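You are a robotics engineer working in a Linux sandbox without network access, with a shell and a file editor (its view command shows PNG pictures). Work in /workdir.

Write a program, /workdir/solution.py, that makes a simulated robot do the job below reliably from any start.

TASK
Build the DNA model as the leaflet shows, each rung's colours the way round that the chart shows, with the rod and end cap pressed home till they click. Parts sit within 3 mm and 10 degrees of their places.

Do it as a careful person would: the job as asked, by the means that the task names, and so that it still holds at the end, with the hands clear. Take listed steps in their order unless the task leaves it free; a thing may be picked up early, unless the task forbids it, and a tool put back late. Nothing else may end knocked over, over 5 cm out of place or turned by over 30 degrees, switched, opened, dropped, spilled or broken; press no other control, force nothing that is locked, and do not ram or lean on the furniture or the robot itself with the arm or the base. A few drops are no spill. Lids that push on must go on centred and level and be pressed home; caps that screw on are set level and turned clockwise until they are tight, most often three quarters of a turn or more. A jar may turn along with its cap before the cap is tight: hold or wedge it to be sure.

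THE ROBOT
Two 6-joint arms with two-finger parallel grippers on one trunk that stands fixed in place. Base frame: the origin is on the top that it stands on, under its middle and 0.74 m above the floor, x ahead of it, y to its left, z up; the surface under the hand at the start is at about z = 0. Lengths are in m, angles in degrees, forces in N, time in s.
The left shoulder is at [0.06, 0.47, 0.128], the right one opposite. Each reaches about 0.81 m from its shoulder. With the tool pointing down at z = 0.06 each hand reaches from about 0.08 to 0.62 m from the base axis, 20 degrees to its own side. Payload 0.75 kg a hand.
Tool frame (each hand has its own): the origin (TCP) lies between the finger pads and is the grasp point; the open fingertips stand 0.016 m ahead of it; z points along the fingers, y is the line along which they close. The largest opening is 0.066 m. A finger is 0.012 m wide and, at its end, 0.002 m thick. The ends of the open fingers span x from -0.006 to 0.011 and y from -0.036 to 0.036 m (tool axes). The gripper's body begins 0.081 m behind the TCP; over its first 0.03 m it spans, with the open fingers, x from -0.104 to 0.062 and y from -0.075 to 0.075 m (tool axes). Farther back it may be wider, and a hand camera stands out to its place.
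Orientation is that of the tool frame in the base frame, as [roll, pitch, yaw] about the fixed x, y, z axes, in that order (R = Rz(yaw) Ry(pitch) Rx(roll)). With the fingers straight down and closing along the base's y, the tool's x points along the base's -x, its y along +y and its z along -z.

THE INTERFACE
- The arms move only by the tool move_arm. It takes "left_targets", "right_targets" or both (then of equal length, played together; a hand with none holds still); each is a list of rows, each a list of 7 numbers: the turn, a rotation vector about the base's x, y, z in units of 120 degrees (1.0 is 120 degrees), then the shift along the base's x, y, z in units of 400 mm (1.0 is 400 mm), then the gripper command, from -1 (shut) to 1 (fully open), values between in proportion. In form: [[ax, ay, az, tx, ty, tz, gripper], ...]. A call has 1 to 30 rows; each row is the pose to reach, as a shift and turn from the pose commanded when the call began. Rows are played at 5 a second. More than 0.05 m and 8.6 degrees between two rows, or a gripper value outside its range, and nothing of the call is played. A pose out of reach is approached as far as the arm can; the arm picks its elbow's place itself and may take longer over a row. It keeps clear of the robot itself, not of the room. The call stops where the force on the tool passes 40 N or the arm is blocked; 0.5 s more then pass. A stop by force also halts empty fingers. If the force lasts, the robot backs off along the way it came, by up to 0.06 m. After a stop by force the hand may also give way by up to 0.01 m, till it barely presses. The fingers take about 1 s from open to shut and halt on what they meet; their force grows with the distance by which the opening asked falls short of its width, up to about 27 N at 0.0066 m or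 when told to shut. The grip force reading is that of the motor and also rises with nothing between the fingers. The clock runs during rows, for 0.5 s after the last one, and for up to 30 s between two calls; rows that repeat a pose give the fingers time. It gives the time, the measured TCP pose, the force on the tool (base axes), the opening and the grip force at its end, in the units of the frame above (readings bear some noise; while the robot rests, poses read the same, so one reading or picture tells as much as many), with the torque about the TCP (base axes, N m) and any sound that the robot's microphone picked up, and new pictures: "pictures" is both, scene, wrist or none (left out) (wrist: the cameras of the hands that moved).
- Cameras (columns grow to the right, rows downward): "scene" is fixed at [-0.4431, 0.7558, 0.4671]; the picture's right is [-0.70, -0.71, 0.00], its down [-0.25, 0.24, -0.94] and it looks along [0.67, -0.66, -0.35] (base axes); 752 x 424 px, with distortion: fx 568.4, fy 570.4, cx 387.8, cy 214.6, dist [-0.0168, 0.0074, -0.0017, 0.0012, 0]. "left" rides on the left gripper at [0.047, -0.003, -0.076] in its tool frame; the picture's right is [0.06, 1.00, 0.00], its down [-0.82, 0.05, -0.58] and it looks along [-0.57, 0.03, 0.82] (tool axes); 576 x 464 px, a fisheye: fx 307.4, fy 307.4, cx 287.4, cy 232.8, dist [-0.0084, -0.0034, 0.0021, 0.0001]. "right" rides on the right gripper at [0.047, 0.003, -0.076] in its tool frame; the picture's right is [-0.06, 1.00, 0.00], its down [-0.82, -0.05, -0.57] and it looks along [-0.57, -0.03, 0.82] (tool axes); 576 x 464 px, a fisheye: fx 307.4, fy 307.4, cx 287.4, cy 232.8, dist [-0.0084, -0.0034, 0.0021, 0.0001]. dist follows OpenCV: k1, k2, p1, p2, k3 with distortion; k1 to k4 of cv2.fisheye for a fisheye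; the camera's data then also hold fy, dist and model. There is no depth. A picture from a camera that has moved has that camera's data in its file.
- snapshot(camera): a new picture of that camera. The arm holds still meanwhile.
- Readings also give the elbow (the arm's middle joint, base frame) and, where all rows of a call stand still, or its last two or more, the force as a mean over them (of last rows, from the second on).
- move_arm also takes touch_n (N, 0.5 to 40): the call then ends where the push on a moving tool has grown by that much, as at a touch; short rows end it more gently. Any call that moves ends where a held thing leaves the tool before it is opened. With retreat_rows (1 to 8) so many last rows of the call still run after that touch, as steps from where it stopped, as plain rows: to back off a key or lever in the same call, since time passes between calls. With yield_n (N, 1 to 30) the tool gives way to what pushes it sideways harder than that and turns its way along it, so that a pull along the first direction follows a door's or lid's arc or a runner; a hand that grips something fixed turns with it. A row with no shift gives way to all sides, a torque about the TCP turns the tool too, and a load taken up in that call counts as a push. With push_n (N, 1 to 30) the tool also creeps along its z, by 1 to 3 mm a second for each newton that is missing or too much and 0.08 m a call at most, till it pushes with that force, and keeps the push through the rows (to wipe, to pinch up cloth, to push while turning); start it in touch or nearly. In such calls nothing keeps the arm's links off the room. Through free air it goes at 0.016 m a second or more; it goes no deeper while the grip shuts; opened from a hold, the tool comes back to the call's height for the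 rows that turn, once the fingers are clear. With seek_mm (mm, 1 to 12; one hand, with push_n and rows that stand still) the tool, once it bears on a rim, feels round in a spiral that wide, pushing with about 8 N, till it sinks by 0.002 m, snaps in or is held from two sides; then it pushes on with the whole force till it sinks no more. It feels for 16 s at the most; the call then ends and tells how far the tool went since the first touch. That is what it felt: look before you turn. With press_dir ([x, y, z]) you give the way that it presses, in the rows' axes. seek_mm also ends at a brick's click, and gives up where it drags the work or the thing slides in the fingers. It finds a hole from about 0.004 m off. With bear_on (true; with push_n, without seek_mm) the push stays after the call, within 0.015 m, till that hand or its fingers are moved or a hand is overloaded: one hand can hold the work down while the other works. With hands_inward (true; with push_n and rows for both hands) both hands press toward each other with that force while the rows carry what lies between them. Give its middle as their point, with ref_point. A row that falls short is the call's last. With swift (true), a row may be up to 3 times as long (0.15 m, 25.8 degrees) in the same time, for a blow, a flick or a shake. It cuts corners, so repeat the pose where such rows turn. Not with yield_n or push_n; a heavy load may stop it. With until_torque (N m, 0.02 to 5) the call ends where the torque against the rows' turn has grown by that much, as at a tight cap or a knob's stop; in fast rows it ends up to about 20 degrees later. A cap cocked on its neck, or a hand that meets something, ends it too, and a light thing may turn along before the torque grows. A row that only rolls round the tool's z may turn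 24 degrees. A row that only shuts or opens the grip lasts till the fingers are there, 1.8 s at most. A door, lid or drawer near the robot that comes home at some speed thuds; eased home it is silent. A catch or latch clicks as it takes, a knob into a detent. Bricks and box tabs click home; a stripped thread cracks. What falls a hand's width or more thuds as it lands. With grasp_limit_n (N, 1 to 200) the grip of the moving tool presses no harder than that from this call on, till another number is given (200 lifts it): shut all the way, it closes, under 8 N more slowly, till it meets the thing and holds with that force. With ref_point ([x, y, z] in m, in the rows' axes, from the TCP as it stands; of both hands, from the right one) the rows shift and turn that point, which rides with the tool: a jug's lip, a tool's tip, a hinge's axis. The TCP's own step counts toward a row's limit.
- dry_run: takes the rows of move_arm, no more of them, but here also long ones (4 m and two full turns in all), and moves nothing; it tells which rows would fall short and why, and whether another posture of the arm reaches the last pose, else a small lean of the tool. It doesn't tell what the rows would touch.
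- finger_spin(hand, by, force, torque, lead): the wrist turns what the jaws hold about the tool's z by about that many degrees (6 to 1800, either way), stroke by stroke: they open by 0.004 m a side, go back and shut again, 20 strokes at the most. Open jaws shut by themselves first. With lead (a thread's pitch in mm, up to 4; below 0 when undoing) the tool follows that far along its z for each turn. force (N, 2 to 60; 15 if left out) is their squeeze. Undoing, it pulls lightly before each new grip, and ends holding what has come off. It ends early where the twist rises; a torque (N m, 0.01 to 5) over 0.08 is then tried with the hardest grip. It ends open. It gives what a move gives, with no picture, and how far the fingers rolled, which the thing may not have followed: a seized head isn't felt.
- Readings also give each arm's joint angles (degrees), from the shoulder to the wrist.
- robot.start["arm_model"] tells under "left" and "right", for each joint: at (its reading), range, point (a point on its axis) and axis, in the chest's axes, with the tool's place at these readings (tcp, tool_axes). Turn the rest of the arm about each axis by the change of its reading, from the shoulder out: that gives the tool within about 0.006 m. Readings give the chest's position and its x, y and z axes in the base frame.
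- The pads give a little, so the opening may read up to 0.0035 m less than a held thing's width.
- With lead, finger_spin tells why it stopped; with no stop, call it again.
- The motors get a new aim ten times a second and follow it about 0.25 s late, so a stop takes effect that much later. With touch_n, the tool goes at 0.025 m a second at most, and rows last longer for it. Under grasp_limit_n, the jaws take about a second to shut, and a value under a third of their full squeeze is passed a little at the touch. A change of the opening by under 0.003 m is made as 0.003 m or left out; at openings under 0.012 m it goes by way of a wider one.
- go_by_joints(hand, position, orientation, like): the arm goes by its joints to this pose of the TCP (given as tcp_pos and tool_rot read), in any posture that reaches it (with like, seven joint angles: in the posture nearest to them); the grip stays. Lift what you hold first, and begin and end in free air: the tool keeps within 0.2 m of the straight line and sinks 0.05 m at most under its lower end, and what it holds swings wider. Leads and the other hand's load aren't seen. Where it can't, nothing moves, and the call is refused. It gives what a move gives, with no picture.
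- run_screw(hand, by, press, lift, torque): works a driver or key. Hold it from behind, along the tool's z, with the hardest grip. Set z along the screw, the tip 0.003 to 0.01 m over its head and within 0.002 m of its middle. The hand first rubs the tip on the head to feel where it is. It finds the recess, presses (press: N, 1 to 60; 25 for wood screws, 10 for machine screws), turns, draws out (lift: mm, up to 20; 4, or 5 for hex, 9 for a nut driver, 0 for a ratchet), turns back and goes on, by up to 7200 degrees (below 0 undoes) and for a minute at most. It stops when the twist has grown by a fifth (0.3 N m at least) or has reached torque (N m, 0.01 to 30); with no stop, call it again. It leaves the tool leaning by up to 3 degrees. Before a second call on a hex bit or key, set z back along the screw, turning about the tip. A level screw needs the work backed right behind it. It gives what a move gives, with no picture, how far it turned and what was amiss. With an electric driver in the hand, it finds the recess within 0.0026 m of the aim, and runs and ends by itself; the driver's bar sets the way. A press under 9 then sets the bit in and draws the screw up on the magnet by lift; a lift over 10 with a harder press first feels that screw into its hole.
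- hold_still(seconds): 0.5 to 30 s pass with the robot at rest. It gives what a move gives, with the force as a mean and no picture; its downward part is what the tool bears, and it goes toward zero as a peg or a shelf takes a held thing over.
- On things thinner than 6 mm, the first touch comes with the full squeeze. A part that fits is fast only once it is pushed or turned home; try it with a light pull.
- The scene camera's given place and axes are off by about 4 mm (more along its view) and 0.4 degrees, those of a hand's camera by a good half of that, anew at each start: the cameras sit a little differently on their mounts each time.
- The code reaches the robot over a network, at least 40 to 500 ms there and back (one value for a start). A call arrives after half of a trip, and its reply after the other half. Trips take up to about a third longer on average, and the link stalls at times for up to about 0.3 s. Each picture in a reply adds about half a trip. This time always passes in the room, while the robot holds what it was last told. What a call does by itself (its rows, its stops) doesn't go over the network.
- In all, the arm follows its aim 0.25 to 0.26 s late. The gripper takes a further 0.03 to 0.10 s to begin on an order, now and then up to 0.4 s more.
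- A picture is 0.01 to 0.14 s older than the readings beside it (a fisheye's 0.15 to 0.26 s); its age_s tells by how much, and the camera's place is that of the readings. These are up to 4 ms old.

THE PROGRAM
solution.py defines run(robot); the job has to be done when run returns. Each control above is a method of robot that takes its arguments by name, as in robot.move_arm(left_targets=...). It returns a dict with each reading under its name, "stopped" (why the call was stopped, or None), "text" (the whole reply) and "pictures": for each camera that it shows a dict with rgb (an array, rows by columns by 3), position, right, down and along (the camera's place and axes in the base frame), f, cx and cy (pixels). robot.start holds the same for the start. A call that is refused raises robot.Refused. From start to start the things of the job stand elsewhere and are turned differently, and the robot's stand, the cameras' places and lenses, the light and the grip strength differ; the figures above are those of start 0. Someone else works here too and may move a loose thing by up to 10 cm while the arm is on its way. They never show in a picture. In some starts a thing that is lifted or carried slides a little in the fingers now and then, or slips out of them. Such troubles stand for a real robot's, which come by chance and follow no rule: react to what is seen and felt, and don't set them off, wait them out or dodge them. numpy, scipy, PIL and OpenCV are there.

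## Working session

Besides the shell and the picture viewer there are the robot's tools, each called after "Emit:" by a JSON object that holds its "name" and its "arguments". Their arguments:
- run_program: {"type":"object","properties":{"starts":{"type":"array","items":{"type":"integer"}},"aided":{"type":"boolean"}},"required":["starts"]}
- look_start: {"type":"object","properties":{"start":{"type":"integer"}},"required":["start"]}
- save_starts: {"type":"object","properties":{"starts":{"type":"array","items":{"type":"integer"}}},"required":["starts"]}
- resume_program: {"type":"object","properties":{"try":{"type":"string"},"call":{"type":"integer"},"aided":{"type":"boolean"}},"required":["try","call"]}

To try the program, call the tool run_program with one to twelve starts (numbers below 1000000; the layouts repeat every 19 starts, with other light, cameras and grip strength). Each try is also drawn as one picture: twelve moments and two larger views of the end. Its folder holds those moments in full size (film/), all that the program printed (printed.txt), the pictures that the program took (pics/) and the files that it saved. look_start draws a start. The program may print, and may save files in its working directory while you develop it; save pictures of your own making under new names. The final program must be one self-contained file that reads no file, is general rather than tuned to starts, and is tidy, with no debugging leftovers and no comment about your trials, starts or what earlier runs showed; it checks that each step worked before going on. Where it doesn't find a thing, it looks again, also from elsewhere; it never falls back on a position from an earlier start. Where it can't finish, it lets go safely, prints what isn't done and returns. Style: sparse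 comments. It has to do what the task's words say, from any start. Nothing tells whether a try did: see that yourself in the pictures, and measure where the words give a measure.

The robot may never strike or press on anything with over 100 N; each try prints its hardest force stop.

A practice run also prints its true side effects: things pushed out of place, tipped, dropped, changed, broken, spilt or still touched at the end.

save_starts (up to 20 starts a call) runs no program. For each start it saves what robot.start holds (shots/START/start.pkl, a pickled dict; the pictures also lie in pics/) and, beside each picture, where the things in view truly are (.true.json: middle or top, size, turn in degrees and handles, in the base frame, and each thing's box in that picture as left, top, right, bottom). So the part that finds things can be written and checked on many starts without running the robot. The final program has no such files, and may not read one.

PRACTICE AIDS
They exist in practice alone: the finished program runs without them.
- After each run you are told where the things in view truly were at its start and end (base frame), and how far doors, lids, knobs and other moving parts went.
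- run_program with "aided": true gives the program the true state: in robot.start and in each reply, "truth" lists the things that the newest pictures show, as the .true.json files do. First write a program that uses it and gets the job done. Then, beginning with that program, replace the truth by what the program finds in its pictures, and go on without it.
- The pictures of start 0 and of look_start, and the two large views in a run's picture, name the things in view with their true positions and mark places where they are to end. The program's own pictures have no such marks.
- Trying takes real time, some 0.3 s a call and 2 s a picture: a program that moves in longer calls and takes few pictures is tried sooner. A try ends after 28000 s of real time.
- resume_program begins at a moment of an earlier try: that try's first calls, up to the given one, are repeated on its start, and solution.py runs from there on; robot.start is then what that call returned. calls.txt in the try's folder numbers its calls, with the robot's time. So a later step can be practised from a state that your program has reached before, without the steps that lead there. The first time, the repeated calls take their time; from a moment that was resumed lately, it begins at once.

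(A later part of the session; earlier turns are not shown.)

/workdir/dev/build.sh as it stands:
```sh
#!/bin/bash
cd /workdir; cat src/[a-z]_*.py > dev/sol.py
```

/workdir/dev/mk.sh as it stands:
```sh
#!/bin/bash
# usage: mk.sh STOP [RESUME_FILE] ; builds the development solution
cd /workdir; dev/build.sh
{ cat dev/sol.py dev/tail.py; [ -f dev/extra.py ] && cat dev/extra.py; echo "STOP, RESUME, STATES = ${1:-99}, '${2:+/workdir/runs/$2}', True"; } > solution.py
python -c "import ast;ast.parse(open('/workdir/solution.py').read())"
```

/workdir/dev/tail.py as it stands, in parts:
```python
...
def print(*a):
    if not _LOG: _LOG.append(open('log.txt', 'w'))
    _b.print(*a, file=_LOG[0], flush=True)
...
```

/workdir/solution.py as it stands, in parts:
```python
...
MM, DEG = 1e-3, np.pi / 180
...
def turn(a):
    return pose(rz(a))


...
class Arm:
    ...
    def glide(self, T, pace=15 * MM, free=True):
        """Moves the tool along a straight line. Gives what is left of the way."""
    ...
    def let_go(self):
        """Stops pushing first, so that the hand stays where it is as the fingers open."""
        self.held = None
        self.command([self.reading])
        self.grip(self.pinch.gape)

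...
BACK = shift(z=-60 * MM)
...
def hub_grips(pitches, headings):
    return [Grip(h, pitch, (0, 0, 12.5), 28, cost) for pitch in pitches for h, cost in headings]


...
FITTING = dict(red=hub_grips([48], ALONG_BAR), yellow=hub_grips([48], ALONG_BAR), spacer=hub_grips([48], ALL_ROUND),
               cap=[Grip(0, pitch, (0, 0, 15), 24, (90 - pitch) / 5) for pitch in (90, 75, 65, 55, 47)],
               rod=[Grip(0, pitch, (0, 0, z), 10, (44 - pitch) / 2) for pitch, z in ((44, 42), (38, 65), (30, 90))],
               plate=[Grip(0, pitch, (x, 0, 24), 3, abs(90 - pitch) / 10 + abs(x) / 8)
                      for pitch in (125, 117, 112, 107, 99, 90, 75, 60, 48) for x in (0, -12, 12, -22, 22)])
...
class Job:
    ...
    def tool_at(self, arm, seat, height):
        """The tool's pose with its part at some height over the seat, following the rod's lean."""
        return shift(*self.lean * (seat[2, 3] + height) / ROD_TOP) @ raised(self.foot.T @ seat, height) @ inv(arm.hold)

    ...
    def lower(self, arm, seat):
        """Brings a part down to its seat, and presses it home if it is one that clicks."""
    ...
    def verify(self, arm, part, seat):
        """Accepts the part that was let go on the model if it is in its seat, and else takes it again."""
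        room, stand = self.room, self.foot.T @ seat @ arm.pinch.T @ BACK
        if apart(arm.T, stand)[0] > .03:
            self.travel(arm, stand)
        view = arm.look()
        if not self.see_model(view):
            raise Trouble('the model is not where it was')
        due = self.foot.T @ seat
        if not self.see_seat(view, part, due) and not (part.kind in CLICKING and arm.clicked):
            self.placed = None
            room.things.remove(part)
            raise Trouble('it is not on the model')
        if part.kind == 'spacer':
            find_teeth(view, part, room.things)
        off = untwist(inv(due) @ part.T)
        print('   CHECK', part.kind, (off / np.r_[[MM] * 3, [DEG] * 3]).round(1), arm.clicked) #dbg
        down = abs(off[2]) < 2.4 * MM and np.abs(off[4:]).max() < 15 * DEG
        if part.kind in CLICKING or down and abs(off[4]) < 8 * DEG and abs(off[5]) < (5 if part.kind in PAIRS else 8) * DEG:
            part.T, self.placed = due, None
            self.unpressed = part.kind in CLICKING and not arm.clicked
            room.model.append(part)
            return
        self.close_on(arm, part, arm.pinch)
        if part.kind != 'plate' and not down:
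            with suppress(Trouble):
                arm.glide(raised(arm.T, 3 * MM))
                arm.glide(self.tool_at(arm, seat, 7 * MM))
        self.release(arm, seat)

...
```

Emit:
{"name": "resume_program", "arguments": {"try": "033_start23", "call": 399, "aided": true}}

```text
start 23: the program ran to its end; ended at 976 s after 97 calls; force stops 0; side effects: none; picture: runs/035_start23/film.png
truly, at the start (base frame, m): model foot middle [0.421, 0.037, 0.017], turned -100.0 degrees; black spacer middle [0.203, 0.395, 0.01], turned -20.0 degrees; red and green rung middle [0.288, -0.196, 0.012], turned -85.0 degrees; red and green rung middle [0.388, 0.305, 0.012], turned -4.0 degrees; yellow and blue rung middle [0.421, 0.495, 0.012], turned -170.0 degrees; yellow and blue rung middle [0.432, 0.169, 0.012], turned -173.0 degrees; yellow and blue rung middle [0.323, -0.468, 0.012], turned 38.0 degrees; red and green rung middle [0.395, 0.39, 0.012], turned -159.0 degrees; yellow and blue rung middle [0.436, -0.116, 0.012], turned 179.0 degrees; red and green rung middle [0.147, 0.286, 0.012], turned 111.0 degrees; red and green rung middle [0.424, 0.24, 0.012], turned 0.0 degrees; yellow and blue rung middle [0.221, 0.016, 0.012], turned -118.0 degrees; yellow and blue rung middle [0.464, -0.206, 0.012], turned -4.0 degrees; red and green rung middle [0.2, -0.327, 0.012], turned -77.0 degrees; name plate middle [0.387, -0.342, 0.043], turned 34.0 degrees; centre rod middle [0.447, -0.301, 0.13], turned -56.0 degrees
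truly, at the end (base frame, m): model foot middle [0.421, 0.037, 0.017], turned -100.0 degrees; black spacer middle [0.421, 0.037, 0.04], turned -135.0 degrees; red and green rung middle [0.422, 0.037, 0.057], turned -100.0 degrees; red and green rung middle [0.388, 0.305, 0.012], turned -4.0 degrees; yellow and blue rung middle [0.421, 0.495, 0.012], turned -170.0 degrees; yellow and blue rung middle [0.421, 0.037, 0.105], turned -171.0 degrees; yellow and blue rung middle [0.323, -0.468, 0.012], turned 38.0 degrees; red and green rung middle [0.421, 0.037, 0.073], turned 116.0 degrees; yellow and blue rung middle [0.421, 0.037, 0.121], turned -134.0 degrees; red and green rung middle [0.147, 0.286, 0.012], turned 111.0 degrees; red and green rung middle [0.421, 0.037, 0.169], turned -28.0 degrees; yellow and blue rung middle [0.422, 0.037, 0.089], turned -28.0 degrees; yellow and blue rung middle [0.421, 0.037, 0.153], turned 117.0 degrees; red and green rung middle [0.421, 0.037, 0.137], turned 82.0 degrees; name plate middle [0.374, 0.046, 0.028], turned 80.0 degrees; centre rod middle [0.421, 0.037, 0.134], turned 5.0 degrees
11 steps;
```

```bash
cd /workdir; grep "move\|CHECK\|SINK\|HOLD\|fit foot\|^TRUE\|TROU" runs/035_start23/log.txt | cut -c1-250| sed 's/foot \[0.421, 0.037\] -100//; s/,t0,d[01]//g; s/z[0-9]*,//g'
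```

```text
TRUE  | nam:a180,t8,d48 red:a0 red:a216 yel:a73 yel:a288 yel:a324 cen:a105 red:a180
  move yellow right (184, 90, (0, 0, 12.5)) [ 0.465 -0.21   0.   ] [ 0.372 -0.128  0.   ] False
  move yellow left (176, 48, (0, 0, 12.5)) [ 0.372 -0.129  0.   ] [0.423 0.034 0.14 ] True
   HOLD yellow True [ 1.   0.2  1.2 -0.4  0.5 -0.6]
   SINK yellow [0.1 0.3 9.5]
   HOLD yellow True [ 1.1  0.2  1.1 -0.6  0.5 -0.8]
   SINK yellow [-1.1  0.8  7.4]
   HOLD yellow True [ 1.1  0.2  1.2 -0.8  0.7 -0.9]
   SINK yellow [ 0.4 -0.1 11.7]
   HOLD yellow True [ 1.1  0.2  1.1 -0.8  0.7 -0.9]
   SINK yellow [ 0.   0.4 -0.1]
   SINK yellow [1.2 0.9 4.2]
   470 fit foot share 0.53 178 [-0.6  0.3  0.7 -0.   0.   0.6]
   CHECK yellow [ 0.6  0.8  0.1  0.3 -0.   4.8] False
TRUE  | nam:a180,t8,d48 red:a0 red:a216 yel:a73 yel:a289 yel:a326 cen:a105 red:a184 yel:a221
  move red left (4, 48, (0, 0, 12.5)) [0.426 0.237 0.   ] [0.423 0.034 0.159] True
   HOLD red True [ 0.1  0.2  2.  -0.4  0.1 -0.9]
   SINK red [-1.1 -0.1  2.7]
   SINK red [0.7 0.4 1.5]
   496 fit foot share 0.72 294 [ 0.6  0.2 -0.7  0.1  0.1  0.4]
   CHECK red [-1.1 -0.6  0.7  0.2 -0.5  0.1] False
TRUE  | nam:a180,t8,d48 red:a0 red:a216 yel:a72 yel:a289 yel:a326 cen:a105 red:a182 yel:a217 red:a72
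```

```bash
cd /workdir; sed -n '60,72p' runs/035_start23/calls.txt | cut -c1-200; head -3 runs/035_start23/calls.txt | cut -c1-200; tail -1 runs/035_start23/calls.txt | cut -c1-200; grep -n -B8 "470 fit foot" runs/035_start23/log.txt | cut -c1-150
```

```text
60 136.7 s move_arm
61 137.1 s snapshot
62 139.4 s move_arm
63 140.7 s move_arm
64 142.0 s move_arm
65 143.4 s move_arm
66 144.6 s move_arm
67 146.3 s move_arm
68 148.1 s move_arm
69 150.6 s move_arm
70 152.5 s move_arm
71 152.8 s snapshot
72 155.7 s move_arm
1 1.7 s move_arm
2 3.4 s move_arm
3 6.1 s move_arm
496 975.9 s snapshot
71-   glide left 7 [-1.8 -0.9  2.9] 0.34 [ 4.9 -4.9  1.3] [-0.05 -0.74  0.16 -0.13  0.1   0.16]
72-   glide left 10 [-0.  -0.4  0.1] 0.24 [ 4.  -3.3  2.4] [-0.28 -0.61  0.07 -0.13  0.15  0.34]
73-   SINK yellow [ 0.   0.4 -0.1]
74-   glide left 48 [ 0.  -1.1 -0.1] 0.26 [-1.1  3.2  3.6] [-0.27  0.74  0.26 -0.13 -0.08  0.2 ]
75-   glide left 48 [-0.2 -1.1  1.7] 0.2 [-1.3  3.8  4.1] [-0.27  0.75  0.18  0.05 -0.02 -0.11]
76-   glide left 8 [-1.2 -0.9 -4.2] 0.49 [-5.8  9.5  8.1] [-0.39  1.13  0.45 -0.37 -0.16  0.2 ]
77-   SINK yellow [1.2 0.9 4.2]
78-   glide left 60 [1.8 3.8 0.1] 0.67 [ 4.2 -3.3  0.7] [ 0.27 -0.68  0.33  0.13  0.09 -0.2 ]
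79:   470 fit foot share 0.53 178 [-0.6  0.3  0.7 -0.   0.   0.6]
```

```bash
cd /workdir; sed -n '465,470p' runs/035_start23/calls.txt; cat > dev/extra.py <<'E'

def run(robot):
    def tr(tag):
        r = robot.snapshot(camera='left')
        _b.print(tag, [(t['name'][:3], round(t['yaw'] + 100) % 360, round(t['foot_top_z'][0] * 1000, 1), t['tilt']) for t in r['truth'] if 'rung' in t['name'] and t['centre'][2] > .11])
    tr('held'); robot.snapshot(camera='scene')
    for g in (.034, .040, .05):
        r = robot.move_arm(left_targets=[[0] * 6 + [g / .066 * 2 - 1]] * 3)
        _b.print(r['left_tcp_pos'], r['left_tool_rot'], r['left_wrist_force'])
        tr(g)
E
dev/mk.sh 11
```

```text
465 914.3 s move_arm
466 917.2 s move_arm
467 919.0 s move_arm
468 921.7 s move_arm
469 923.6 s move_arm
470 924.0 s snapshot
```

Emit:
{"name": "resume_program", "arguments": {"try": "035_start23", "call": 467, "aided": true}}

```text
start 23: the program ran to its end; ended at 928 s after 8 calls; force stops 0; side effects: none; picture: runs/036_start23/film.png
truly, at the start (base frame, m): model foot middle [0.421, 0.037, 0.017], turned -100.0 degrees; black spacer middle [0.203, 0.395, 0.01], turned -20.0 degrees; red and green rung middle [0.288, -0.196, 0.012], turned -85.0 degrees; red and green rung middle [0.388, 0.305, 0.012], turned -4.0 degrees; yellow and blue rung middle [0.421, 0.495, 0.012], turned -170.0 degrees; yellow and blue rung middle [0.432, 0.169, 0.012], turned -173.0 degrees; yellow and blue rung middle [0.323, -0.468, 0.012], turned 38.0 degrees; red and green rung middle [0.395, 0.39, 0.012], turned -159.0 degrees; yellow and blue rung middle [0.436, -0.116, 0.012], turned 179.0 degrees; red and green rung middle [0.147, 0.286, 0.012], turned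 111.0 degrees; red and green rung middle [0.424, 0.24, 0.012], turned 0.0 degrees; yellow and blue rung middle [0.221, 0.016, 0.012], turned -118.0 degrees; yellow and blue rung middle [0.464, -0.206, 0.012], turned -4.0 degrees; red and green rung middle [0.2, -0.327, 0.012], turned -77.0 degrees; name plate middle [0.387, -0.342, 0.043], turned 34.0 degrees; centre rod middle [0.447, -0.301, 0.13], turned -56.0 degrees
truly, at the end (base frame, m): model foot middle [0.421, 0.037, 0.017], turned -100.0 degrees; black spacer middle [0.421, 0.037, 0.04], turned -135.0 degrees; red and green rung middle [0.421, 0.037, 0.057], turned -100.0 degrees; red and green rung middle [0.388, 0.305, 0.012], turned -4.0 degrees; yellow and blue rung middle [0.421, 0.495, 0.012], turned -170.0 degrees; yellow and blue rung middle [0.421, 0.037, 0.105], turned -172.0 degrees; yellow and blue rung middle [0.323, -0.468, 0.012], turned 38.0 degrees; red and green rung middle [0.421, 0.037, 0.073], turned 116.0 degrees; yellow and blue rung middle [0.421, 0.037, 0.121], turned -134.0 degrees; red and green rung middle [0.147, 0.286, 0.012], turned 111.0 degrees; red and green rung middle [0.424, 0.24, 0.012], turned 0.0 degrees; yellow and blue rung middle [0.422, 0.037, 0.089], turned -27.0 degrees; yellow and blue rung middle [0.421, 0.037, 0.153], turned 121.0 degrees; red and green rung middle [0.421, 0.037, 0.137], turned 83.0 degrees; name plate middle [0.374, 0.046, 0.028], turned 80.0 degrees; centre rod middle [0.421, 0.037, 0.134], turned 5.0 degrees
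held [('yel', 324, 109.0, 0), ('yel', 216, 141.0, 1), ('red', 180, 125.0, 1)]
[0.4181, 0.0398, 0.155] [-178.8, -42.2, -69.9] [0.0, -0.9, 0.4]
0.034 [('yel', 326, 110.0, 0), ('yel', 221, 142.0, 0), ('red', 183, 126.0, 0)]
[0.4181, 0.0403, 0.1546] [-178.6, -42.0, -70.2] [-0.9, 0.5, 0.1]
0.04 [('yel', 326, 110.0, 0), ('yel', 221, 142.0, 0), ('red', 183, 126.0, 0)]
[0.4182, 0.0401, 0.1548] [-178.7, -42.1, -70.0] [1.7, -1.7, -0.3]
0.05 [('yel', 326, 110.0, 0), ('yel', 221, 142.0, 0), ('red', 183, 126.0, 0)]
```

```bash
cd /workdir; rm dev/extra.py; dev/mk.sh 11 033_start23/ck09.pkl; sed -i 's/(5 if part.kind in PAIRS else 8)/(2 if part.kind in PAIRS else 8)/' solution.py; cat >> solution.py <<'E'
FITTING['yellow'] = hub_grips([48], [(176, -10)]) + FITTING['yellow']
_once = []
_rel = Job.release
def _r(self, arm, seat):
    if _once: return _rel(self, arm, seat)
    _once.append(1)
    self.placed = arm, arm.held, seat
    self.lower(arm, seat)
    arm.glide(self.tool_at(arm, seat @ turn(9 * DEG), 0))
    arm.let_go()
    arm.glide(arm.T @ BACK)
Job.release = _r
E
```

```text
(no output)
```

Emit:
{"name": "resume_program", "arguments": {"try": "033_start23", "call": 399, "aided": true}}

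```text
start 23: the program ran to its end; ended at 971 s after 91 calls; force stops 0; side effects: none; picture: runs/037_start23/film.png
truly, at the start (base frame, m): model foot middle [0.421, 0.037, 0.017], turned -100.0 degrees; black spacer middle [0.203, 0.395, 0.01], turned -20.0 degrees; red and green rung middle [0.288, -0.196, 0.012], turned -85.0 degrees; red and green rung middle [0.388, 0.305, 0.012], turned -4.0 degrees; yellow and blue rung middle [0.421, 0.495, 0.012], turned -170.0 degrees; yellow and blue rung middle [0.432, 0.169, 0.012], turned -173.0 degrees; yellow and blue rung middle [0.323, -0.468, 0.012], turned 38.0 degrees; red and green rung middle [0.395, 0.39, 0.012], turned -159.0 degrees; yellow and blue rung middle [0.436, -0.116, 0.012], turned 179.0 degrees; red and green rung middle [0.147, 0.286, 0.012], turned 111.0 degrees; red and green rung middle [0.424, 0.24, 0.012], turned 0.0 degrees; yellow and blue rung middle [0.221, 0.016, 0.012], turned -118.0 degrees; yellow and blue rung middle [0.464, -0.206, 0.012], turned -4.0 degrees; red and green rung middle [0.2, -0.327, 0.012], turned -77.0 degrees; name plate middle [0.387, -0.342, 0.043], turned 34.0 degrees; centre rod middle [0.447, -0.301, 0.13], turned -56.0 degrees
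truly, at the end (base frame, m): model foot middle [0.421, 0.037, 0.017], turned -100.0 degrees; black spacer middle [0.421, 0.037, 0.04], turned -135.0 degrees; red and green rung middle [0.422, 0.037, 0.057], turned -98.0 degrees; red and green rung middle [0.388, 0.305, 0.012], turned -4.0 degrees; yellow and blue rung middle [0.421, 0.495, 0.012], turned -170.0 degrees; yellow and blue rung middle [0.421, 0.037, 0.105], turned -169.0 degrees; yellow and blue rung middle [0.323, -0.468, 0.012], turned 38.0 degrees; red and green rung middle [0.421, 0.037, 0.073], turned 119.0 degrees; yellow and blue rung middle [0.421, 0.037, 0.121], turned -134.0 degrees; red and green rung middle [0.147, 0.286, 0.012], turned 111.0 degrees; red and green rung middle [0.421, 0.037, 0.169], turned -28.0 degrees; yellow and blue rung middle [0.421, 0.037, 0.089], turned -24.0 degrees; yellow and blue rung middle [0.421, 0.037, 0.153], turned 116.0 degrees; red and green rung middle [0.421, 0.037, 0.137], turned 81.0 degrees; name plate middle [0.374, 0.046, 0.028], turned 80.0 degrees; centre rod middle [0.421, 0.037, 0.134], turned 5.0 degrees
11 steps;
```

```bash
cd /workdir; grep "move\|CHECK\|SINK\|HOLD\|fit foot\|^TRUE\|TROU\|opening" runs/037_start23/log.txt | cut -c1-250| sed 's/foot \[0.421, 0.037\] -100//; s/,t0,d[01]//g; s/z[0-9]*,//g'
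```

```text
TRUE  | nam:a180,t8,d48 red:a0 red:a216 yel:a73 yel:a288 yel:a324 cen:a105 red:a180
  move yellow right (184, 90, (0, 0, 12.5)) [ 0.465 -0.21   0.   ] [ 0.372 -0.128  0.   ] False
   opening 0.0268 [ 0.9 -0.3  1.4  0.2  0.  -0. ]
  move yellow left (176, 48, (0, 0, 12.5)) [ 0.371 -0.129  0.   ] [0.423 0.034 0.14 ] True
   opening 0.0268 [ 2.8 -1.7  0.3  0.4  0.5 -0.6]
   HOLD yellow True [ 3.3  0.2  0.3 -0.3  0.7 -0.7]
   SINK yellow [-0.2 -0.1 10.1]
   HOLD yellow True [ 3.4  0.2  0.3 -0.6  0.9 -0.9]
   SINK yellow [-1.   1.3  1.9]
   SINK yellow [1.3 1.  4.3]
   454 fit foot share 0.47 161 [ 0.   0.   0.1  0.  -0.   6.8]
   CHECK yellow [ 0.2  0.  -0.1 -1.5  0.   8.8] False
   opening 0.0268 [ 1.4  0.1 -0.7 -0.2  0.2  0. ]
   SINK yellow [0.2 0.4 2.3]
   464 fit foot share 0.59 203 [-0.2  0.1  0.5  0.   0.1  1.8]
   CHECK yellow [ 0.1  0.2  0.1 -0.7  0.  -0.2] False
TRUE  | nam:a180,t8,d48 red:a2 red:a219 yel:a76 yel:a291 yel:a326 cen:a105 red:a181 yel:a216
  move red left (4, 48, (0, 0, 12.5)) [0.426 0.237 0.   ] [0.422 0.034 0.158] True
   opening 0.0268 [ 0.3 -0.   2.2  0.3 -0.2 -0.5]
   HOLD red True [-0.1  0.2  2.1 -0.5 -0.1 -0.8]
   SINK red [0.3 0.8 3. ]
   SINK red [0.5 0.6 1.6]
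   490 fit foot share 0.60 237 [ 0.5  0.4 -1.   0.   0.  -0.1]
   CHECK red [-1.4 -0.2  1.4  0.4 -0.2 -0.6] False
TRUE  | nam:a180,t8,d48 red:a2 red:a219 yel:a76 yel:a291 yel:a326 cen:a105 red:a181 yel:a216 red:a72
```

```bash
cd /workdir; ls dev/extra.py 2>/dev/null; dev/mk.sh 99; tail -2 solution.py; sed -n '/def verify/,/def push_home/p' src/h_task.py; cd dev; tail -12 t_plan.py
```

```text
    print('END', _tower())
STOP, RESUME, STATES = 99, '', True
    def verify(self, arm, part, seat):
        """Accepts the part that was let go on the model if it is in its seat, and else takes it again."""
        room, stand = self.room, self.foot.T @ seat @ arm.pinch.T @ BACK
        if apart(arm.T, stand)[0] > .03:
            self.travel(arm, stand)
        view = arm.look()
        if not self.see_model(view):
            raise Trouble('the model is not where it was')
        due = self.foot.T @ seat
        if not self.see_seat(view, part, due) and not (part.kind in CLICKING and arm.clicked):
            self.placed = None
            room.things.remove(part)
            raise Trouble('it is not on the model')
        if part.kind == 'spacer':
            find_teeth(view, part, room.things)
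        off = untwist(inv(due) @ part.T)
        print('   CHECK', part.kind, (off / np.r_[[MM] * 3, [DEG] * 3]).round(1), arm.clicked) #dbg
        down = abs(off[2]) < 2.4 * MM and np.abs(off[4:]).max() < 15 * DEG
        if part.kind in CLICKING or down and abs(off[4]) < 8 * DEG and abs(off[5]) < (5 if part.kind in PAIRS else 8) * DEG:
            part.T, self.placed = due, None
            self.unpressed = part.kind in CLICKING and not arm.clicked
            room.model.append(part)
            return
        self.close_on(arm, part, arm.pinch)
        if part.kind != 'plate' and not down:
            with suppress(Trouble):
                arm.glide(raised(arm.T, 3 * MM))
                arm.glide(self.tool_at(arm, seat, 7 * MM))
        self.release(arm, seat)

    def push_home(self, part):
            arm.held=None; setT(arm,B@grip.T@BACK); part.T=B; arm.opening=arm.width=grip.gape
            if verb: builtins.print('    ',kind,arm.side,grip.name,A[:2,3].round(3),'->',B[:2,3].round(3),last,'%.1fs'%t,r1,r2)
            if last: R.model.append(part); break
            n+=1
        else: fails.append((len(R.model)-1,kind,'loop')); part.T=foot.T@seat; R.model.append(part)
    return 'foot %s %d relays %d worst %.1fs %s'%(foot.p[:2].round(3),yaw(foot.T)/DEG,n,worst,fails)
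import st; st.print=lambda *a:None
RUNS=['008_start2']+['013_start%d'%k for k in (1,5,13)]+['016_start%d'%k for k in (6,7,8,10,11,12)]
if __name__=='__main__':
    for run in sys.argv[1:] or RUNS:
        job=load(run)
        builtins.print(run,sim(job,len(sys.argv)>1),flush=True)
```

Emit:
{"name": "run_program", "arguments": {"starts": [38,39,40,41,42,43,44,45,46,47], "aided": true}}

```text
start 38: the program ran to its end; ended at 1454 s after 812 calls; force stops 0; side effects: none; picture: runs/038_start38/film.png
truly, at the start (base frame, m): model foot middle [0.131, -0.013, 0.017], turned 101.0 degrees; black spacer middle [0.362, 0.131, 0.01], turned -149.0 degrees; red and green rung middle [0.141, -0.232, 0.012], turned -167.0 degrees; red and green rung middle [0.349, 0.361, 0.012], turned -85.0 degrees; yellow and blue rung middle [0.152, 0.183, 0.012], turned 5.0 degrees; yellow and blue rung middle [0.317, 0.044, 0.012], turned -9.0 degrees; yellow and blue rung middle [0.34, -0.511, 0.012], turned -34.0 degrees; red and green rung middle [0.179, 0.115, 0.012], turned 3.0 degrees; yellow and blue rung middle [0.303, -0.082, 0.012], turned -58.0 degrees; red and green rung middle [0.202, 0.267, 0.012], turned -1.0 degrees; red and green rung middle [0.324, 0.19, 0.012], turned 0.0 degrees; yellow and blue rung middle [0.116, -0.151, 0.012], turned -2.0 degrees; yellow and blue rung middle [0.314, -0.206, 0.012], turned 166.0 degrees; red and green rung middle [0.029, -0.345, 0.012], turned 2.0 degrees; name plate middle [0.238, -0.363, 0.043], turned -13.0 degrees; centre rod middle [0.309, -0.38, 0.13], turned -103.0 degrees
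truly, at the end (base frame, m): model foot middle [0.131, -0.013, 0.017], turned 101.0 degrees; black spacer middle [0.131, -0.013, 0.04], turned -115.0 degrees; red and green rung middle [0.131, -0.013, 0.073], turned -43.0 degrees; red and green rung middle [0.131, -0.013, 0.169], turned 173.0 degrees; yellow and blue rung middle [0.131, -0.013, 0.105], turned 28.0 degrees; yellow and blue rung middle [0.131, -0.013, 0.201], turned -115.0 degrees; yellow and blue rung middle [0.131, -0.013, 0.217], turned 101.0 degrees; red and green rung middle [0.131, -0.013, 0.057], turned 101.0 degrees; yellow and blue rung middle [0.131, -0.013, 0.121], turned 64.0 degrees; red and green rung middle [0.211, 0.133, 0.015], turned 10.0 degrees; red and green rung middle [0.131, -0.013, 0.137], turned -80.0 degrees; yellow and blue rung middle [0.131, -0.013, 0.089], turned 173.0 degrees; yellow and blue rung middle [0.131, -0.013, 0.153], turned -43.0 degrees; red and green rung middle [0.131, -0.013, 0.185], turned -151.0 degrees; name plate middle [0.176, -0.005, 0.028], turned -79.0 degrees; centre rod middle [0.131, -0.013, 0.134], turned -79.0 degrees
14 steps; ['393:red:stopped in row 8 (right hand): the held thing left the tool; the comma', '597:red:it is not in sight', '635:red:it is not in sight', '667:red:it is not in sight', '702:red:it is not in sight', '740:red:it is not in sight', '776:red:it is not in sight', '812:red:it is not in sight']

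start 39: the program ran to its end; ended at 1021 s after 545 calls; force stops 0; side effects: none; picture: runs/038_start39/film.png
truly, at the start (base frame, m): model foot middle [0.267, -0.002, 0.017], turned -83.0 degrees; black spacer middle [0.403, 0.501, 0.01], turned -86.0 degrees; red and green rung middle [0.24, -0.223, 0.012], turned -169.0 degrees; red and green rung middle [0.138, 0.358, 0.012], turned 5.0 degrees; yellow and blue rung middle [0.281, 0.235, 0.012], turned -6.0 degrees; yellow and blue rung middle [0.424, 0.078, 0.012], turned -80.0 degrees; yellow and blue rung middle [0.383, -0.313, 0.012], turned 1.0 degrees; red and green rung middle [0.273, 0.13, 0.012], turned -4.0 degrees; yellow and blue rung middle [0.385, -0.06, 0.012], turned 89.0 degrees; red and green rung middle [0.297, 0.343, 0.012], turned 21.0 degrees; red and green rung middle [0.423, 0.234, 0.012], turned -18.0 degrees; yellow and blue rung middle [0.276, -0.141, 0.012], turned 171.0 degrees; yellow and blue rung middle [0.433, -0.191, 0.012], turned -10.0 degrees; red and green rung middle [0.177, -0.377, 0.012], turned 81.0 degrees; name plate middle [0.378, -0.4, 0.043], turned -1.0 degrees; centre rod middle [0.451, -0.401, 0.13], turned -91.0 degrees
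truly, at the end (base frame, m): model foot middle [0.267, -0.002, 0.017], turned -83.0 degrees; black spacer middle [0.267, -0.002, 0.04], turned -118.0 degrees; red and green rung middle [0.268, -0.002, 0.057], turned -82.0 degrees; red and green rung middle [0.267, -0.002, 0.233], turned -46.0 degrees; yellow and blue rung middle [0.268, -0.002, 0.089], turned -10.0 degrees; yellow and blue rung middle [0.267, -0.002, 0.217], turned -83.0 degrees; yellow and blue rung middle [0.268, -0.002, 0.201], turned 62.0 degrees; red and green rung middle [0.267, -0.002, 0.137], turned 97.0 degrees; yellow and blue rung middle [0.268, -0.002, 0.121], turned -118.0 degrees; red and green rung middle [0.268, -0.002, 0.073], turned 134.0 degrees; red and green rung middle [0.268, -0.002, 0.169], turned -11.0 degrees; yellow and blue rung middle [0.267, -0.002, 0.105], turned -154.0 degrees; yellow and blue rung middle [0.268, -0.002, 0.153], turned 133.0 degrees; red and green rung middle [0.268, -0.002, 0.185], turned 26.0 degrees; name plate middle [0.221, -0.008, 0.028], turned 97.0 degrees; end cap middle [0.267, -0.002, 0.254], turned -132.0 degrees
16 steps;

start 40: the program ran to its end; ended at 933 s after 527 calls; force stops 0; side effects: none; picture: runs/038_start40/film.png
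truly, at the start (base frame, m): model foot middle [0.239, -0.009, 0.017], turned -96.0 degrees; black spacer middle [0.41, 0.391, 0.01], turned 177.0 degrees; red and green rung middle [0.214, -0.255, 0.012], turned 176.0 degrees; red and green rung middle [0.411, 0.303, 0.012], turned -8.0 degrees; yellow and blue rung middle [0.219, 0.194, 0.012], turned 179.0 degrees; yellow and blue rung middle [0.44, 0.084, 0.012], turned 177.0 degrees; yellow and blue rung middle [0.395, -0.309, 0.012], turned 12.0 degrees; red and green rung middle [0.234, 0.119, 0.012], turned -10.0 degrees; yellow and blue rung middle [0.428, 0.015, 0.012], turned -2.0 degrees; red and green rung middle [0.138, 0.313, 0.012], turned -64.0 degrees; red and green rung middle [0.431, 0.228, 0.012], turned -7.0 degrees; yellow and blue rung middle [0.227, -0.155, 0.012], turned 151.0 degrees; yellow and blue rung middle [0.398, -0.199, 0.012], turned -1.0 degrees; red and green rung middle [0.212, -0.38, 0.012], turned 142.0 degrees; name plate middle [0.351, -0.408, 0.043], turned -11.0 degrees; centre rod middle [0.423, -0.421, 0.13], turned -101.0 degrees
truly, at the end (base frame, m): model foot middle [0.239, -0.009, 0.017], turned -96.0 degrees; black spacer middle [0.239, -0.009, 0.04], turned 48.0 degrees; red and green rung middle [0.24, -0.009, 0.185], turned 12.0 degrees; red and green rung middle [0.239, -0.009, 0.233], turned -60.0 degrees; yellow and blue rung middle [0.239, -0.009, 0.121], turned -132.0 degrees; yellow and blue rung middle [0.239, -0.009, 0.105], turned -168.0 degrees; yellow and blue rung middle [0.239, -0.009, 0.201], turned 48.0 degrees; red and green rung middle [0.239, -0.009, 0.057], turned -96.0 degrees; yellow and blue rung middle [0.239, -0.009, 0.217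], turned -95.0 degrees; red and green rung middle [0.239, -0.009, 0.137], turned 84.0 degrees; red and green rung middle [0.24, -0.009, 0.169], turned -24.0 degrees; yellow and blue rung middle [0.239, -0.009, 0.089], turned -23.0 degrees; yellow and blue rung middle [0.239, -0.009, 0.153], turned 120.0 degrees; red and green rung middle [0.239, -0.009, 0.073], turned 121.0 degrees; name plate middle [0.194, -0.004, 0.028], turned 85.0 degrees; end cap middle [0.239, -0.009, 0.254], turned -32.0 degrees
16 steps;

start 41: the program ran to its end; ended at 879 s after 543 calls; force stops 0; side effects: none; picture: runs/038_start41/film.png
truly, at the start (base frame, m): model foot middle [0.234, -0.009, 0.017], turned -19.0 degrees; black spacer middle [0.12, 0.298, 0.01], turned -66.0 degrees; red and green rung middle [0.144, -0.169, 0.012], turned -41.0 degrees; red and green rung middle [0.38, 0.407, 0.012], turned 121.0 degrees; yellow and blue rung middle [0.283, 0.137, 0.012], turned 8.0 degrees; yellow and blue rung middle [0.437, 0.091, 0.012], turned 170.0 degrees; yellow and blue rung middle [0.443, -0.264, 0.012], turned 10.0 degrees; red and green rung middle [0.418, 0.207, 0.012], turned 77.0 degrees; yellow and blue rung middle [0.397, -0.044, 0.012], turned -127.0 degrees; red and green rung middle [0.217, 0.438, 0.012], turned -161.0 degrees; red and green rung middle [0.142, 0.174, 0.012], turned -119.0 degrees; yellow and blue rung middle [0.395, -0.149, 0.012], turned 0.0 degrees; yellow and blue rung middle [0.442, -0.529, 0.012], turned 9.0 degrees; red and green rung middle [0.256, -0.416, 0.012], turned 95.0 degrees; name plate middle [0.406, -0.406, 0.043], turned 5.0 degrees; centre rod middle [0.479, -0.4, 0.13], turned -85.0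 degrees
truly, at the end (base frame, m): model foot middle [0.234, -0.009, 0.017], turned -19.0 degrees; black spacer middle [0.234, -0.009, 0.04], turned 125.0 degrees; red and green rung middle [0.234, -0.009, 0.057], turned -20.0 degrees; red and green rung middle [0.233, -0.009, 0.137], turned 161.0 degrees; yellow and blue rung middle [0.233, -0.009, 0.105], turned -92.0 degrees; yellow and blue rung middle [0.234, -0.009, 0.201], turned 124.0 degrees; yellow and blue rung middle [0.234, -0.009, 0.089], turned 52.0 degrees; red and green rung middle [0.234, -0.009, 0.169], turned 54.0 degrees; yellow and blue rung middle [0.233, -0.009, 0.121], turned -56.0 degrees; red and green rung middle [0.234, -0.009, 0.233], turned 14.0 degrees; red and green rung middle [0.234, -0.009, 0.185], turned 89.0 degrees; yellow and blue rung middle [0.234, -0.009, 0.153], turned -163.0 degrees; yellow and blue rung middle [0.234, -0.009, 0.217], turned -21.0 degrees; red and green rung middle [0.234, -0.009, 0.073], turned -164.0 degrees; name plate middle [0.219, -0.052, 0.028], turned -19.0 degrees; end cap middle [0.234, -0.009, 0.254], turned 75.0 degrees
16 steps;

start 42: the program ran to its end; ended at 934 s after 568 calls; force stops 0; side effects: none; picture: runs/038_start42/film.png
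truly, at the start (base frame, m): model foot middle [0.421, 0.037, 0.017], turned -100.0 degrees; black spacer middle [0.203, 0.395, 0.01], turned -20.0 degrees; red and green rung middle [0.288, -0.196, 0.012], turned -85.0 degrees; red and green rung middle [0.388, 0.305, 0.012], turned -4.0 degrees; yellow and blue rung middle [0.421, 0.495, 0.012], turned -170.0 degrees; yellow and blue rung middle [0.432, 0.169, 0.012], turned -173.0 degrees; yellow and blue rung middle [0.323, -0.468, 0.012], turned 38.0 degrees; red and green rung middle [0.395, 0.39, 0.012], turned -159.0 degrees; yellow and blue rung middle [0.436, -0.116, 0.012], turned 179.0 degrees; red and green rung middle [0.147, 0.286, 0.012], turned 111.0 degrees; red and green rung middle [0.424, 0.24, 0.012], turned 0.0 degrees; yellow and blue rung middle [0.221, 0.016, 0.012], turned -118.0 degrees; yellow and blue rung middle [0.464, -0.206, 0.012], turned -4.0 degrees; red and green rung middle [0.2, -0.327, 0.012], turned -77.0 degrees; name plate middle [0.387, -0.342, 0.043], turned 34.0 degrees; centre rod middle [0.447, -0.301, 0.13], turned -56.0 degrees
truly, at the end (base frame, m): model foot middle [0.421, 0.037, 0.017], turned -100.0 degrees; black spacer middle [0.422, 0.037, 0.04], turned -136.0 degrees; red and green rung middle [0.422, 0.037, 0.137], turned 80.0 degrees; red and green rung middle [0.421, 0.037, 0.233], turned -64.0 degrees; yellow and blue rung middle [0.422, 0.037, 0.201], turned 45.0 degrees; yellow and blue rung middle [0.422, 0.037, 0.105], turned -172.0 degrees; yellow and blue rung middle [0.422, 0.037, 0.217], turned -100.0 degrees; red and green rung middle [0.421, 0.037, 0.073], turned 116.0 degrees; yellow and blue rung middle [0.422, 0.037, 0.121],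 turned -136.0 degrees; red and green rung middle [0.421, 0.037, 0.057], turned -100.0 degrees; red and green rung middle [0.422, 0.037, 0.169], turned -27.0 degrees; yellow and blue rung middle [0.422, 0.037, 0.089], turned -27.0 degrees; yellow and blue rung middle [0.422, 0.037, 0.153], turned 116.0 degrees; red and green rung middle [0.422, 0.037, 0.185], turned 10.0 degrees; name plate middle [0.376, 0.046, 0.028], turned 80.0 degrees; end cap middle [0.421, 0.037, 0.254], turned -96.0 degrees
16 steps;

start 43: the program ran to its end; ended at 987 s after 580 calls; force stops 0; side effects: none; picture: runs/038_start43/film.png
truly, at the start (base frame, m): model foot middle [0.139, 0.046, 0.017], turned -90.0 degrees; black spacer middle [0.251, 0.345, 0.01], turned -87.0 degrees; red and green rung middle [0.232, -0.214, 0.012], turned -14.0 degrees; red and green rung middle [0.406, 0.276, 0.012], turned -126.0 degrees; yellow and blue rung middle [0.251, 0.273, 0.012], turned 3.0 degrees; yellow and blue rung middle [0.404, 0.172, 0.012], turned 174.0 degrees; yellow and blue rung middle [0.376, -0.272, 0.012], turned -3.0 degrees; red and green rung middle [0.251, 0.187, 0.012], turned -25.0 degrees; yellow and blue rung middle [0.383, -0.119, 0.012], turned -13.0 degrees; red and green rung middle [0.408, 0.403, 0.012], turned 179.0 degrees; red and green rung middle [0.364, 0.031, 0.012], turned -111.0 degrees; yellow and blue rung middle [0.162, -0.103, 0.012], turned 149.0 degrees; yellow and blue rung middle [0.389, -0.195, 0.012], turned -1.0 degrees; red and green rung middle [0.201, -0.377, 0.012], turned -103.0 degrees; name plate middle [0.336, -0.356, 0.043], turned -6.0 degrees; centre rod middle [0.408, -0.363, 0.13], turned -96.0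 degrees
truly, at the end (base frame, m): model foot middle [0.139, 0.046, 0.017], turned -90.0 degrees; black spacer middle [0.139, 0.047, 0.04], turned -127.0 degrees; red and green rung middle [0.139, 0.046, 0.073], turned 126.0 degrees; red and green rung middle [0.139, 0.047, 0.185], turned 14.0 degrees; yellow and blue rung middle [0.139, 0.046, 0.089], turned -18.0 degrees; yellow and blue rung middle [0.139, 0.046, 0.121], turned -127.0 degrees; yellow and blue rung middle [0.139, 0.047, 0.217], turned -96.0 degrees; red and green rung middle [0.139, 0.046, 0.057], turned -90.0 degrees; yellow and blue rung middle [0.139, 0.047, 0.201], turned 49.0 degrees; red and green rung middle [0.139, 0.046, 0.233], turned -58.0 degrees; red and green rung middle [0.139, 0.047, 0.169], turned -20.0 degrees; yellow and blue rung middle [0.139, 0.046, 0.105], turned -162.0 degrees; yellow and blue rung middle [0.139, 0.046, 0.153], turned 124.0 degrees; red and green rung middle [0.139, 0.046, 0.137], turned 89.0 degrees; name plate middle [0.093, 0.047, 0.028], turned -90.0 degrees; end cap middle [0.139, 0.046, 0.254], turned -114.0 degrees
16 steps;

start 44: the program ran to its end; ended at 1036 s after 564 calls; force stops 0; side effects: none; picture: runs/038_start44/film.png
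truly, at the start (base frame, m): model foot middle [0.244, -0.025, 0.017], turned -81.0 degrees; black spacer middle [0.406, 0.411, 0.01], turned -71.0 degrees; red and green rung middle [0.269, -0.253, 0.012], turned -178.0 degrees; red and green rung middle [0.222, 0.24, 0.012], turned 30.0 degrees; yellow and blue rung middle [0.138, 0.347, 0.012], turned 170.0 degrees; yellow and blue rung middle [0.42, -0.033, 0.012], turned -144.0 degrees; yellow and blue rung middle [0.265, -0.546, 0.012], turned 178.0 degrees; red and green rung middle [0.219, 0.138, 0.012], turned 7.0 degrees; yellow and blue rung middle [0.402, -0.146, 0.012], turned 158.0 degrees; red and green rung middle [0.422, 0.091, 0.012], turned 169.0 degrees; red and green rung middle [0.381, 0.255, 0.012], turned -114.0 degrees; yellow and blue rung middle [0.237, -0.163, 0.012], turned 167.0 degrees; yellow and blue rung middle [0.435, -0.276, 0.012], turned -32.0 degrees; red and green rung middle [0.171, -0.352, 0.012], turned 132.0 degrees; name plate middle [0.355, -0.381, 0.043], turned 1.0 degrees; centre rod middle [0.428, -0.38, 0.13], turned -89.0 degrees
truly, at the end (base frame, m): model foot middle [0.244, -0.025, 0.017], turned -81.0 degrees; black spacer middle [0.244, -0.025, 0.04], turned 64.0 degrees; red and green rung middle [0.244, -0.025, 0.185], turned 30.0 degrees; red and green rung middle [0.244, -0.025, 0.137], turned 100.0 degrees; yellow and blue rung middle [0.243, -0.024, 0.217], turned -80.0 degrees; yellow and blue rung middle [0.244, -0.025, 0.121], turned -117.0 degrees; yellow and blue rung middle [0.244, -0.025, 0.089], turned -9.0 degrees; red and green rung middle [0.244, -0.025, 0.073], turned 135.0 degrees; yellow and blue rung middle [0.244, -0.025,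 0.153], turned 136.0 degrees; red and green rung middle [0.244, -0.025, 0.169], turned -7.0 degrees; red and green rung middle [0.244, -0.025, 0.057], turned -81.0 degrees; yellow and blue rung middle [0.244, -0.025, 0.105], turned -153.0 degrees; yellow and blue rung middle [0.244, -0.024, 0.201], turned 66.0 degrees; red and green rung middle [0.243, -0.025, 0.233], turned -44.0 degrees; name plate middle [0.197, -0.032, 0.028], turned 99.0 degrees; end cap middle [0.244, -0.025, 0.254], turned -43.0 degrees
16 steps;

start 45: the program ran to its end; ended at 882 s after 530 calls; force stops 0; side effects: none; picture: runs/038_start45/film.png
truly, at the start (base frame, m): model foot middle [0.249, -0.059, 0.017], turned -87.0 degrees; black spacer middle [0.169, 0.081, 0.01], turned 42.0 degrees; red and green rung middle [0.213, -0.412, 0.012], turned 80.0 degrees; red and green rung middle [0.421, 0.259, 0.012], turned -4.0 degrees; yellow and blue rung middle [0.153, 0.17, 0.012], turned 6.0 degrees; yellow and blue rung middle [0.457, 0.088, 0.012], turned 135.0 degrees; yellow and blue rung middle [0.348, -0.357, 0.012], turned 0.0 degrees; red and green rung middle [0.312, 0.079, 0.012], turned 7.0 degrees; yellow and blue rung middle [0.423, -0.196, 0.012], turned -177.0 degrees; red and green rung middle [0.305, 0.466, 0.012], turned 9.0 degrees; red and green rung middle [0.185, 0.287, 0.012], turned -175.0 degrees; yellow and blue rung middle [0.288, -0.232, 0.012], turned -122.0 degrees; yellow and blue rung middle [0.429, -0.059, 0.012], turned 48.0 degrees; red and green rung middle [0.441, -0.288, 0.012], turned -1.0 degrees; name plate middle [0.369, -0.441, 0.043], turned 0.0 degrees; centre rod middle [0.442, -0.44, 0.13], turned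 -90.0 degrees
truly, at the end (base frame, m): model foot middle [0.249, -0.059, 0.017], turned -87.0 degrees; black spacer middle [0.249, -0.059, 0.04], turned 57.0 degrees; red and green rung middle [0.25, -0.059, 0.233], turned -51.0 degrees; red and green rung middle [0.25, -0.059, 0.169], turned -15.0 degrees; yellow and blue rung middle [0.249, -0.059, 0.089], turned -15.0 degrees; yellow and blue rung middle [0.25, -0.059, 0.217], turned -87.0 degrees; yellow and blue rung middle [0.249, -0.059, 0.105], turned -158.0 degrees; red and green rung middle [0.25, -0.059, 0.185], turned 22.0 degrees; yellow and blue rung middle [0.249, -0.059, 0.201], turned 57.0 degrees; red and green rung middle [0.25, -0.06, 0.073], turned 129.0 degrees; red and green rung middle [0.249, -0.06, 0.057], turned -87.0 degrees; yellow and blue rung middle [0.25, -0.059, 0.121], turned -123.0 degrees; yellow and blue rung middle [0.249, -0.059, 0.153], turned 129.0 degrees; red and green rung middle [0.25, -0.059, 0.137], turned 93.0 degrees; name plate middle [0.203, -0.062, 0.028], turned 93.0 degrees; end cap middle [0.249, -0.059, 0.254], turned -122.0 degrees
16 steps;

start 46: the program ran to its end; ended at 1217 s after 698 calls; force stops 0; side effects: none; picture: runs/038_start46/film.png
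truly, at the start (base frame, m): model foot middle [0.333, -0.13, 0.017], turned -92.0 degrees; black spacer middle [0.338, 0.345, 0.01], turned 111.0 degrees; red and green rung middle [0.108, -0.185, 0.012], turned 97.0 degrees; red and green rung middle [0.428, 0.333, 0.012], turned -75.0 degrees; yellow and blue rung middle [0.22, 0.196, 0.012], turned 0.0 degrees; yellow and blue rung middle [0.406, 0.058, 0.012], turned -150.0 degrees; yellow and blue rung middle [0.404, -0.499, 0.012], turned 127.0 degrees; red and green rung middle [0.269, 0.098, 0.012], turned -9.0 degrees; yellow and blue rung middle [0.474, -0.135, 0.012], turned -107.0 degrees; red and green rung middle [0.117, 0.285, 0.012], turned 17.0 degrees; red and green rung middle [0.358, 0.205, 0.012], turned 20.0 degrees; yellow and blue rung middle [0.178, -0.051, 0.012], turned -90.0 degrees; yellow and blue rung middle [0.454, -0.254, 0.012], turned -2.0 degrees; red and green rung middle [0.245, -0.343, 0.012], turned -108.0 degrees; name plate middle [0.389, -0.387, 0.043], turned 1.0 degrees; centre rod middle [0.462, -0.386, 0.13], turned -89.0 degrees
truly, at the end (base frame, m): model foot middle [0.333, -0.13, 0.017], turned -92.0 degrees; black spacer middle [0.333, -0.13, 0.04], turned 52.0 degrees; red and green rung middle [0.333, -0.13, 0.057], turned -92.0 degrees; red and green rung middle [0.333, -0.13, 0.233], turned -56.0 degrees; yellow and blue rung middle [0.333, -0.13, 0.217], turned -92.0 degrees; yellow and blue rung middle [0.333, -0.13, 0.089], turned -21.0 degrees; yellow and blue rung middle [0.333, -0.13, 0.105], turned -164.0 degrees; red and green rung middle [0.333, -0.13, 0.073], turned 123.0 degrees; yellow and blue rung middle [0.333, -0.13, 0.201], turned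 53.0 degrees; red and green rung middle [0.333, -0.13, 0.185], turned 18.0 degrees; red and green rung middle [0.333, -0.13, 0.169], turned -19.0 degrees; yellow and blue rung middle [0.333, -0.13, 0.121], turned -128.0 degrees; yellow and blue rung middle [0.333, -0.13, 0.153], turned 124.0 degrees; red and green rung middle [0.333, -0.13, 0.137], turned 88.0 degrees; name plate middle [0.287, -0.129, 0.028], turned 88.0 degrees; centre rod middle [0.333, -0.13, 0.134], turned -43.0 degrees
16 steps;

start 47: the program ran to its end; ended at 1032 s after 559 calls; force stops 0; side effects: none; picture: runs/038_start47/film.png
truly, at the start (base frame, m): model foot middle [0.281, -0.059, 0.017], turned -178.0 degrees; black spacer middle [0.13, 0.304, 0.01], turned 64.0 degrees; red and green rung middle [0.313, -0.246, 0.012], turned 0.0 degrees; red and green rung middle [0.349, 0.297, 0.012], turned 72.0 degrees; yellow and blue rung middle [0.195, 0.19, 0.012], turned 6.0 degrees; yellow and blue rung middle [0.426, 0.106, 0.012], turned 20.0 degrees; yellow and blue rung middle [0.452, -0.423, 0.012], turned -13.0 degrees; red and green rung middle [0.198, 0.09, 0.012], turned 17.0 degrees; yellow and blue rung middle [0.447, -0.204, 0.012], turned -180.0 degrees; red and green rung middle [0.32, 0.436, 0.012], turned -148.0 degrees; red and green rung middle [0.393, 0.191, 0.012], turned 0.0 degrees; yellow and blue rung middle [0.274, -0.177, 0.012], turned 177.0 degrees; yellow and blue rung middle [0.446, -0.126, 0.012], turned 7.0 degrees; red and green rung middle [0.169, -0.29, 0.012], turned -22.0 degrees; name plate middle [0.258, -0.413, 0.043], turned 2.0 degrees; centre rod middle [0.331, -0.411, 0.13], turned -88.0 degrees
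truly, at the end (base frame, m): model foot middle [0.282, -0.06, 0.017], turned -178.0 degrees; black spacer middle [0.281, -0.06, 0.04], turned 146.0 degrees; red and green rung middle [0.281, -0.059, 0.073], turned 39.0 degrees; red and green rung middle [0.282, -0.06, 0.137], turned 3.0 degrees; yellow and blue rung middle [0.282, -0.059, 0.089], turned -106.0 degrees; yellow and blue rung middle [0.282, -0.06, 0.201], turned -34.0 degrees; yellow and blue rung middle [0.281, -0.06, 0.153], turned 38.0 degrees; red and green rung middle [0.282, -0.059, 0.233], turned -142.0 degrees; yellow and blue rung middle [0.282, -0.06, 0.121], turned 146.0 degrees; red and green rung middle [0.282, -0.06, 0.185], turned -69.0 degrees; red and green rung middle [0.282, -0.06, 0.169], turned -105.0 degrees; yellow and blue rung middle [0.282, -0.06, 0.105], turned 110.0 degrees; yellow and blue rung middle [0.282, -0.059, 0.217], turned -178.0 degrees; red and green rung middle [0.281, -0.06, 0.057], turned -178.0 degrees; name plate middle [0.28, -0.015, 0.028], turned 2.0 degrees; centre rod middle [0.282, -0.06, 0.134], turned -28.0 degrees
16 steps;
```

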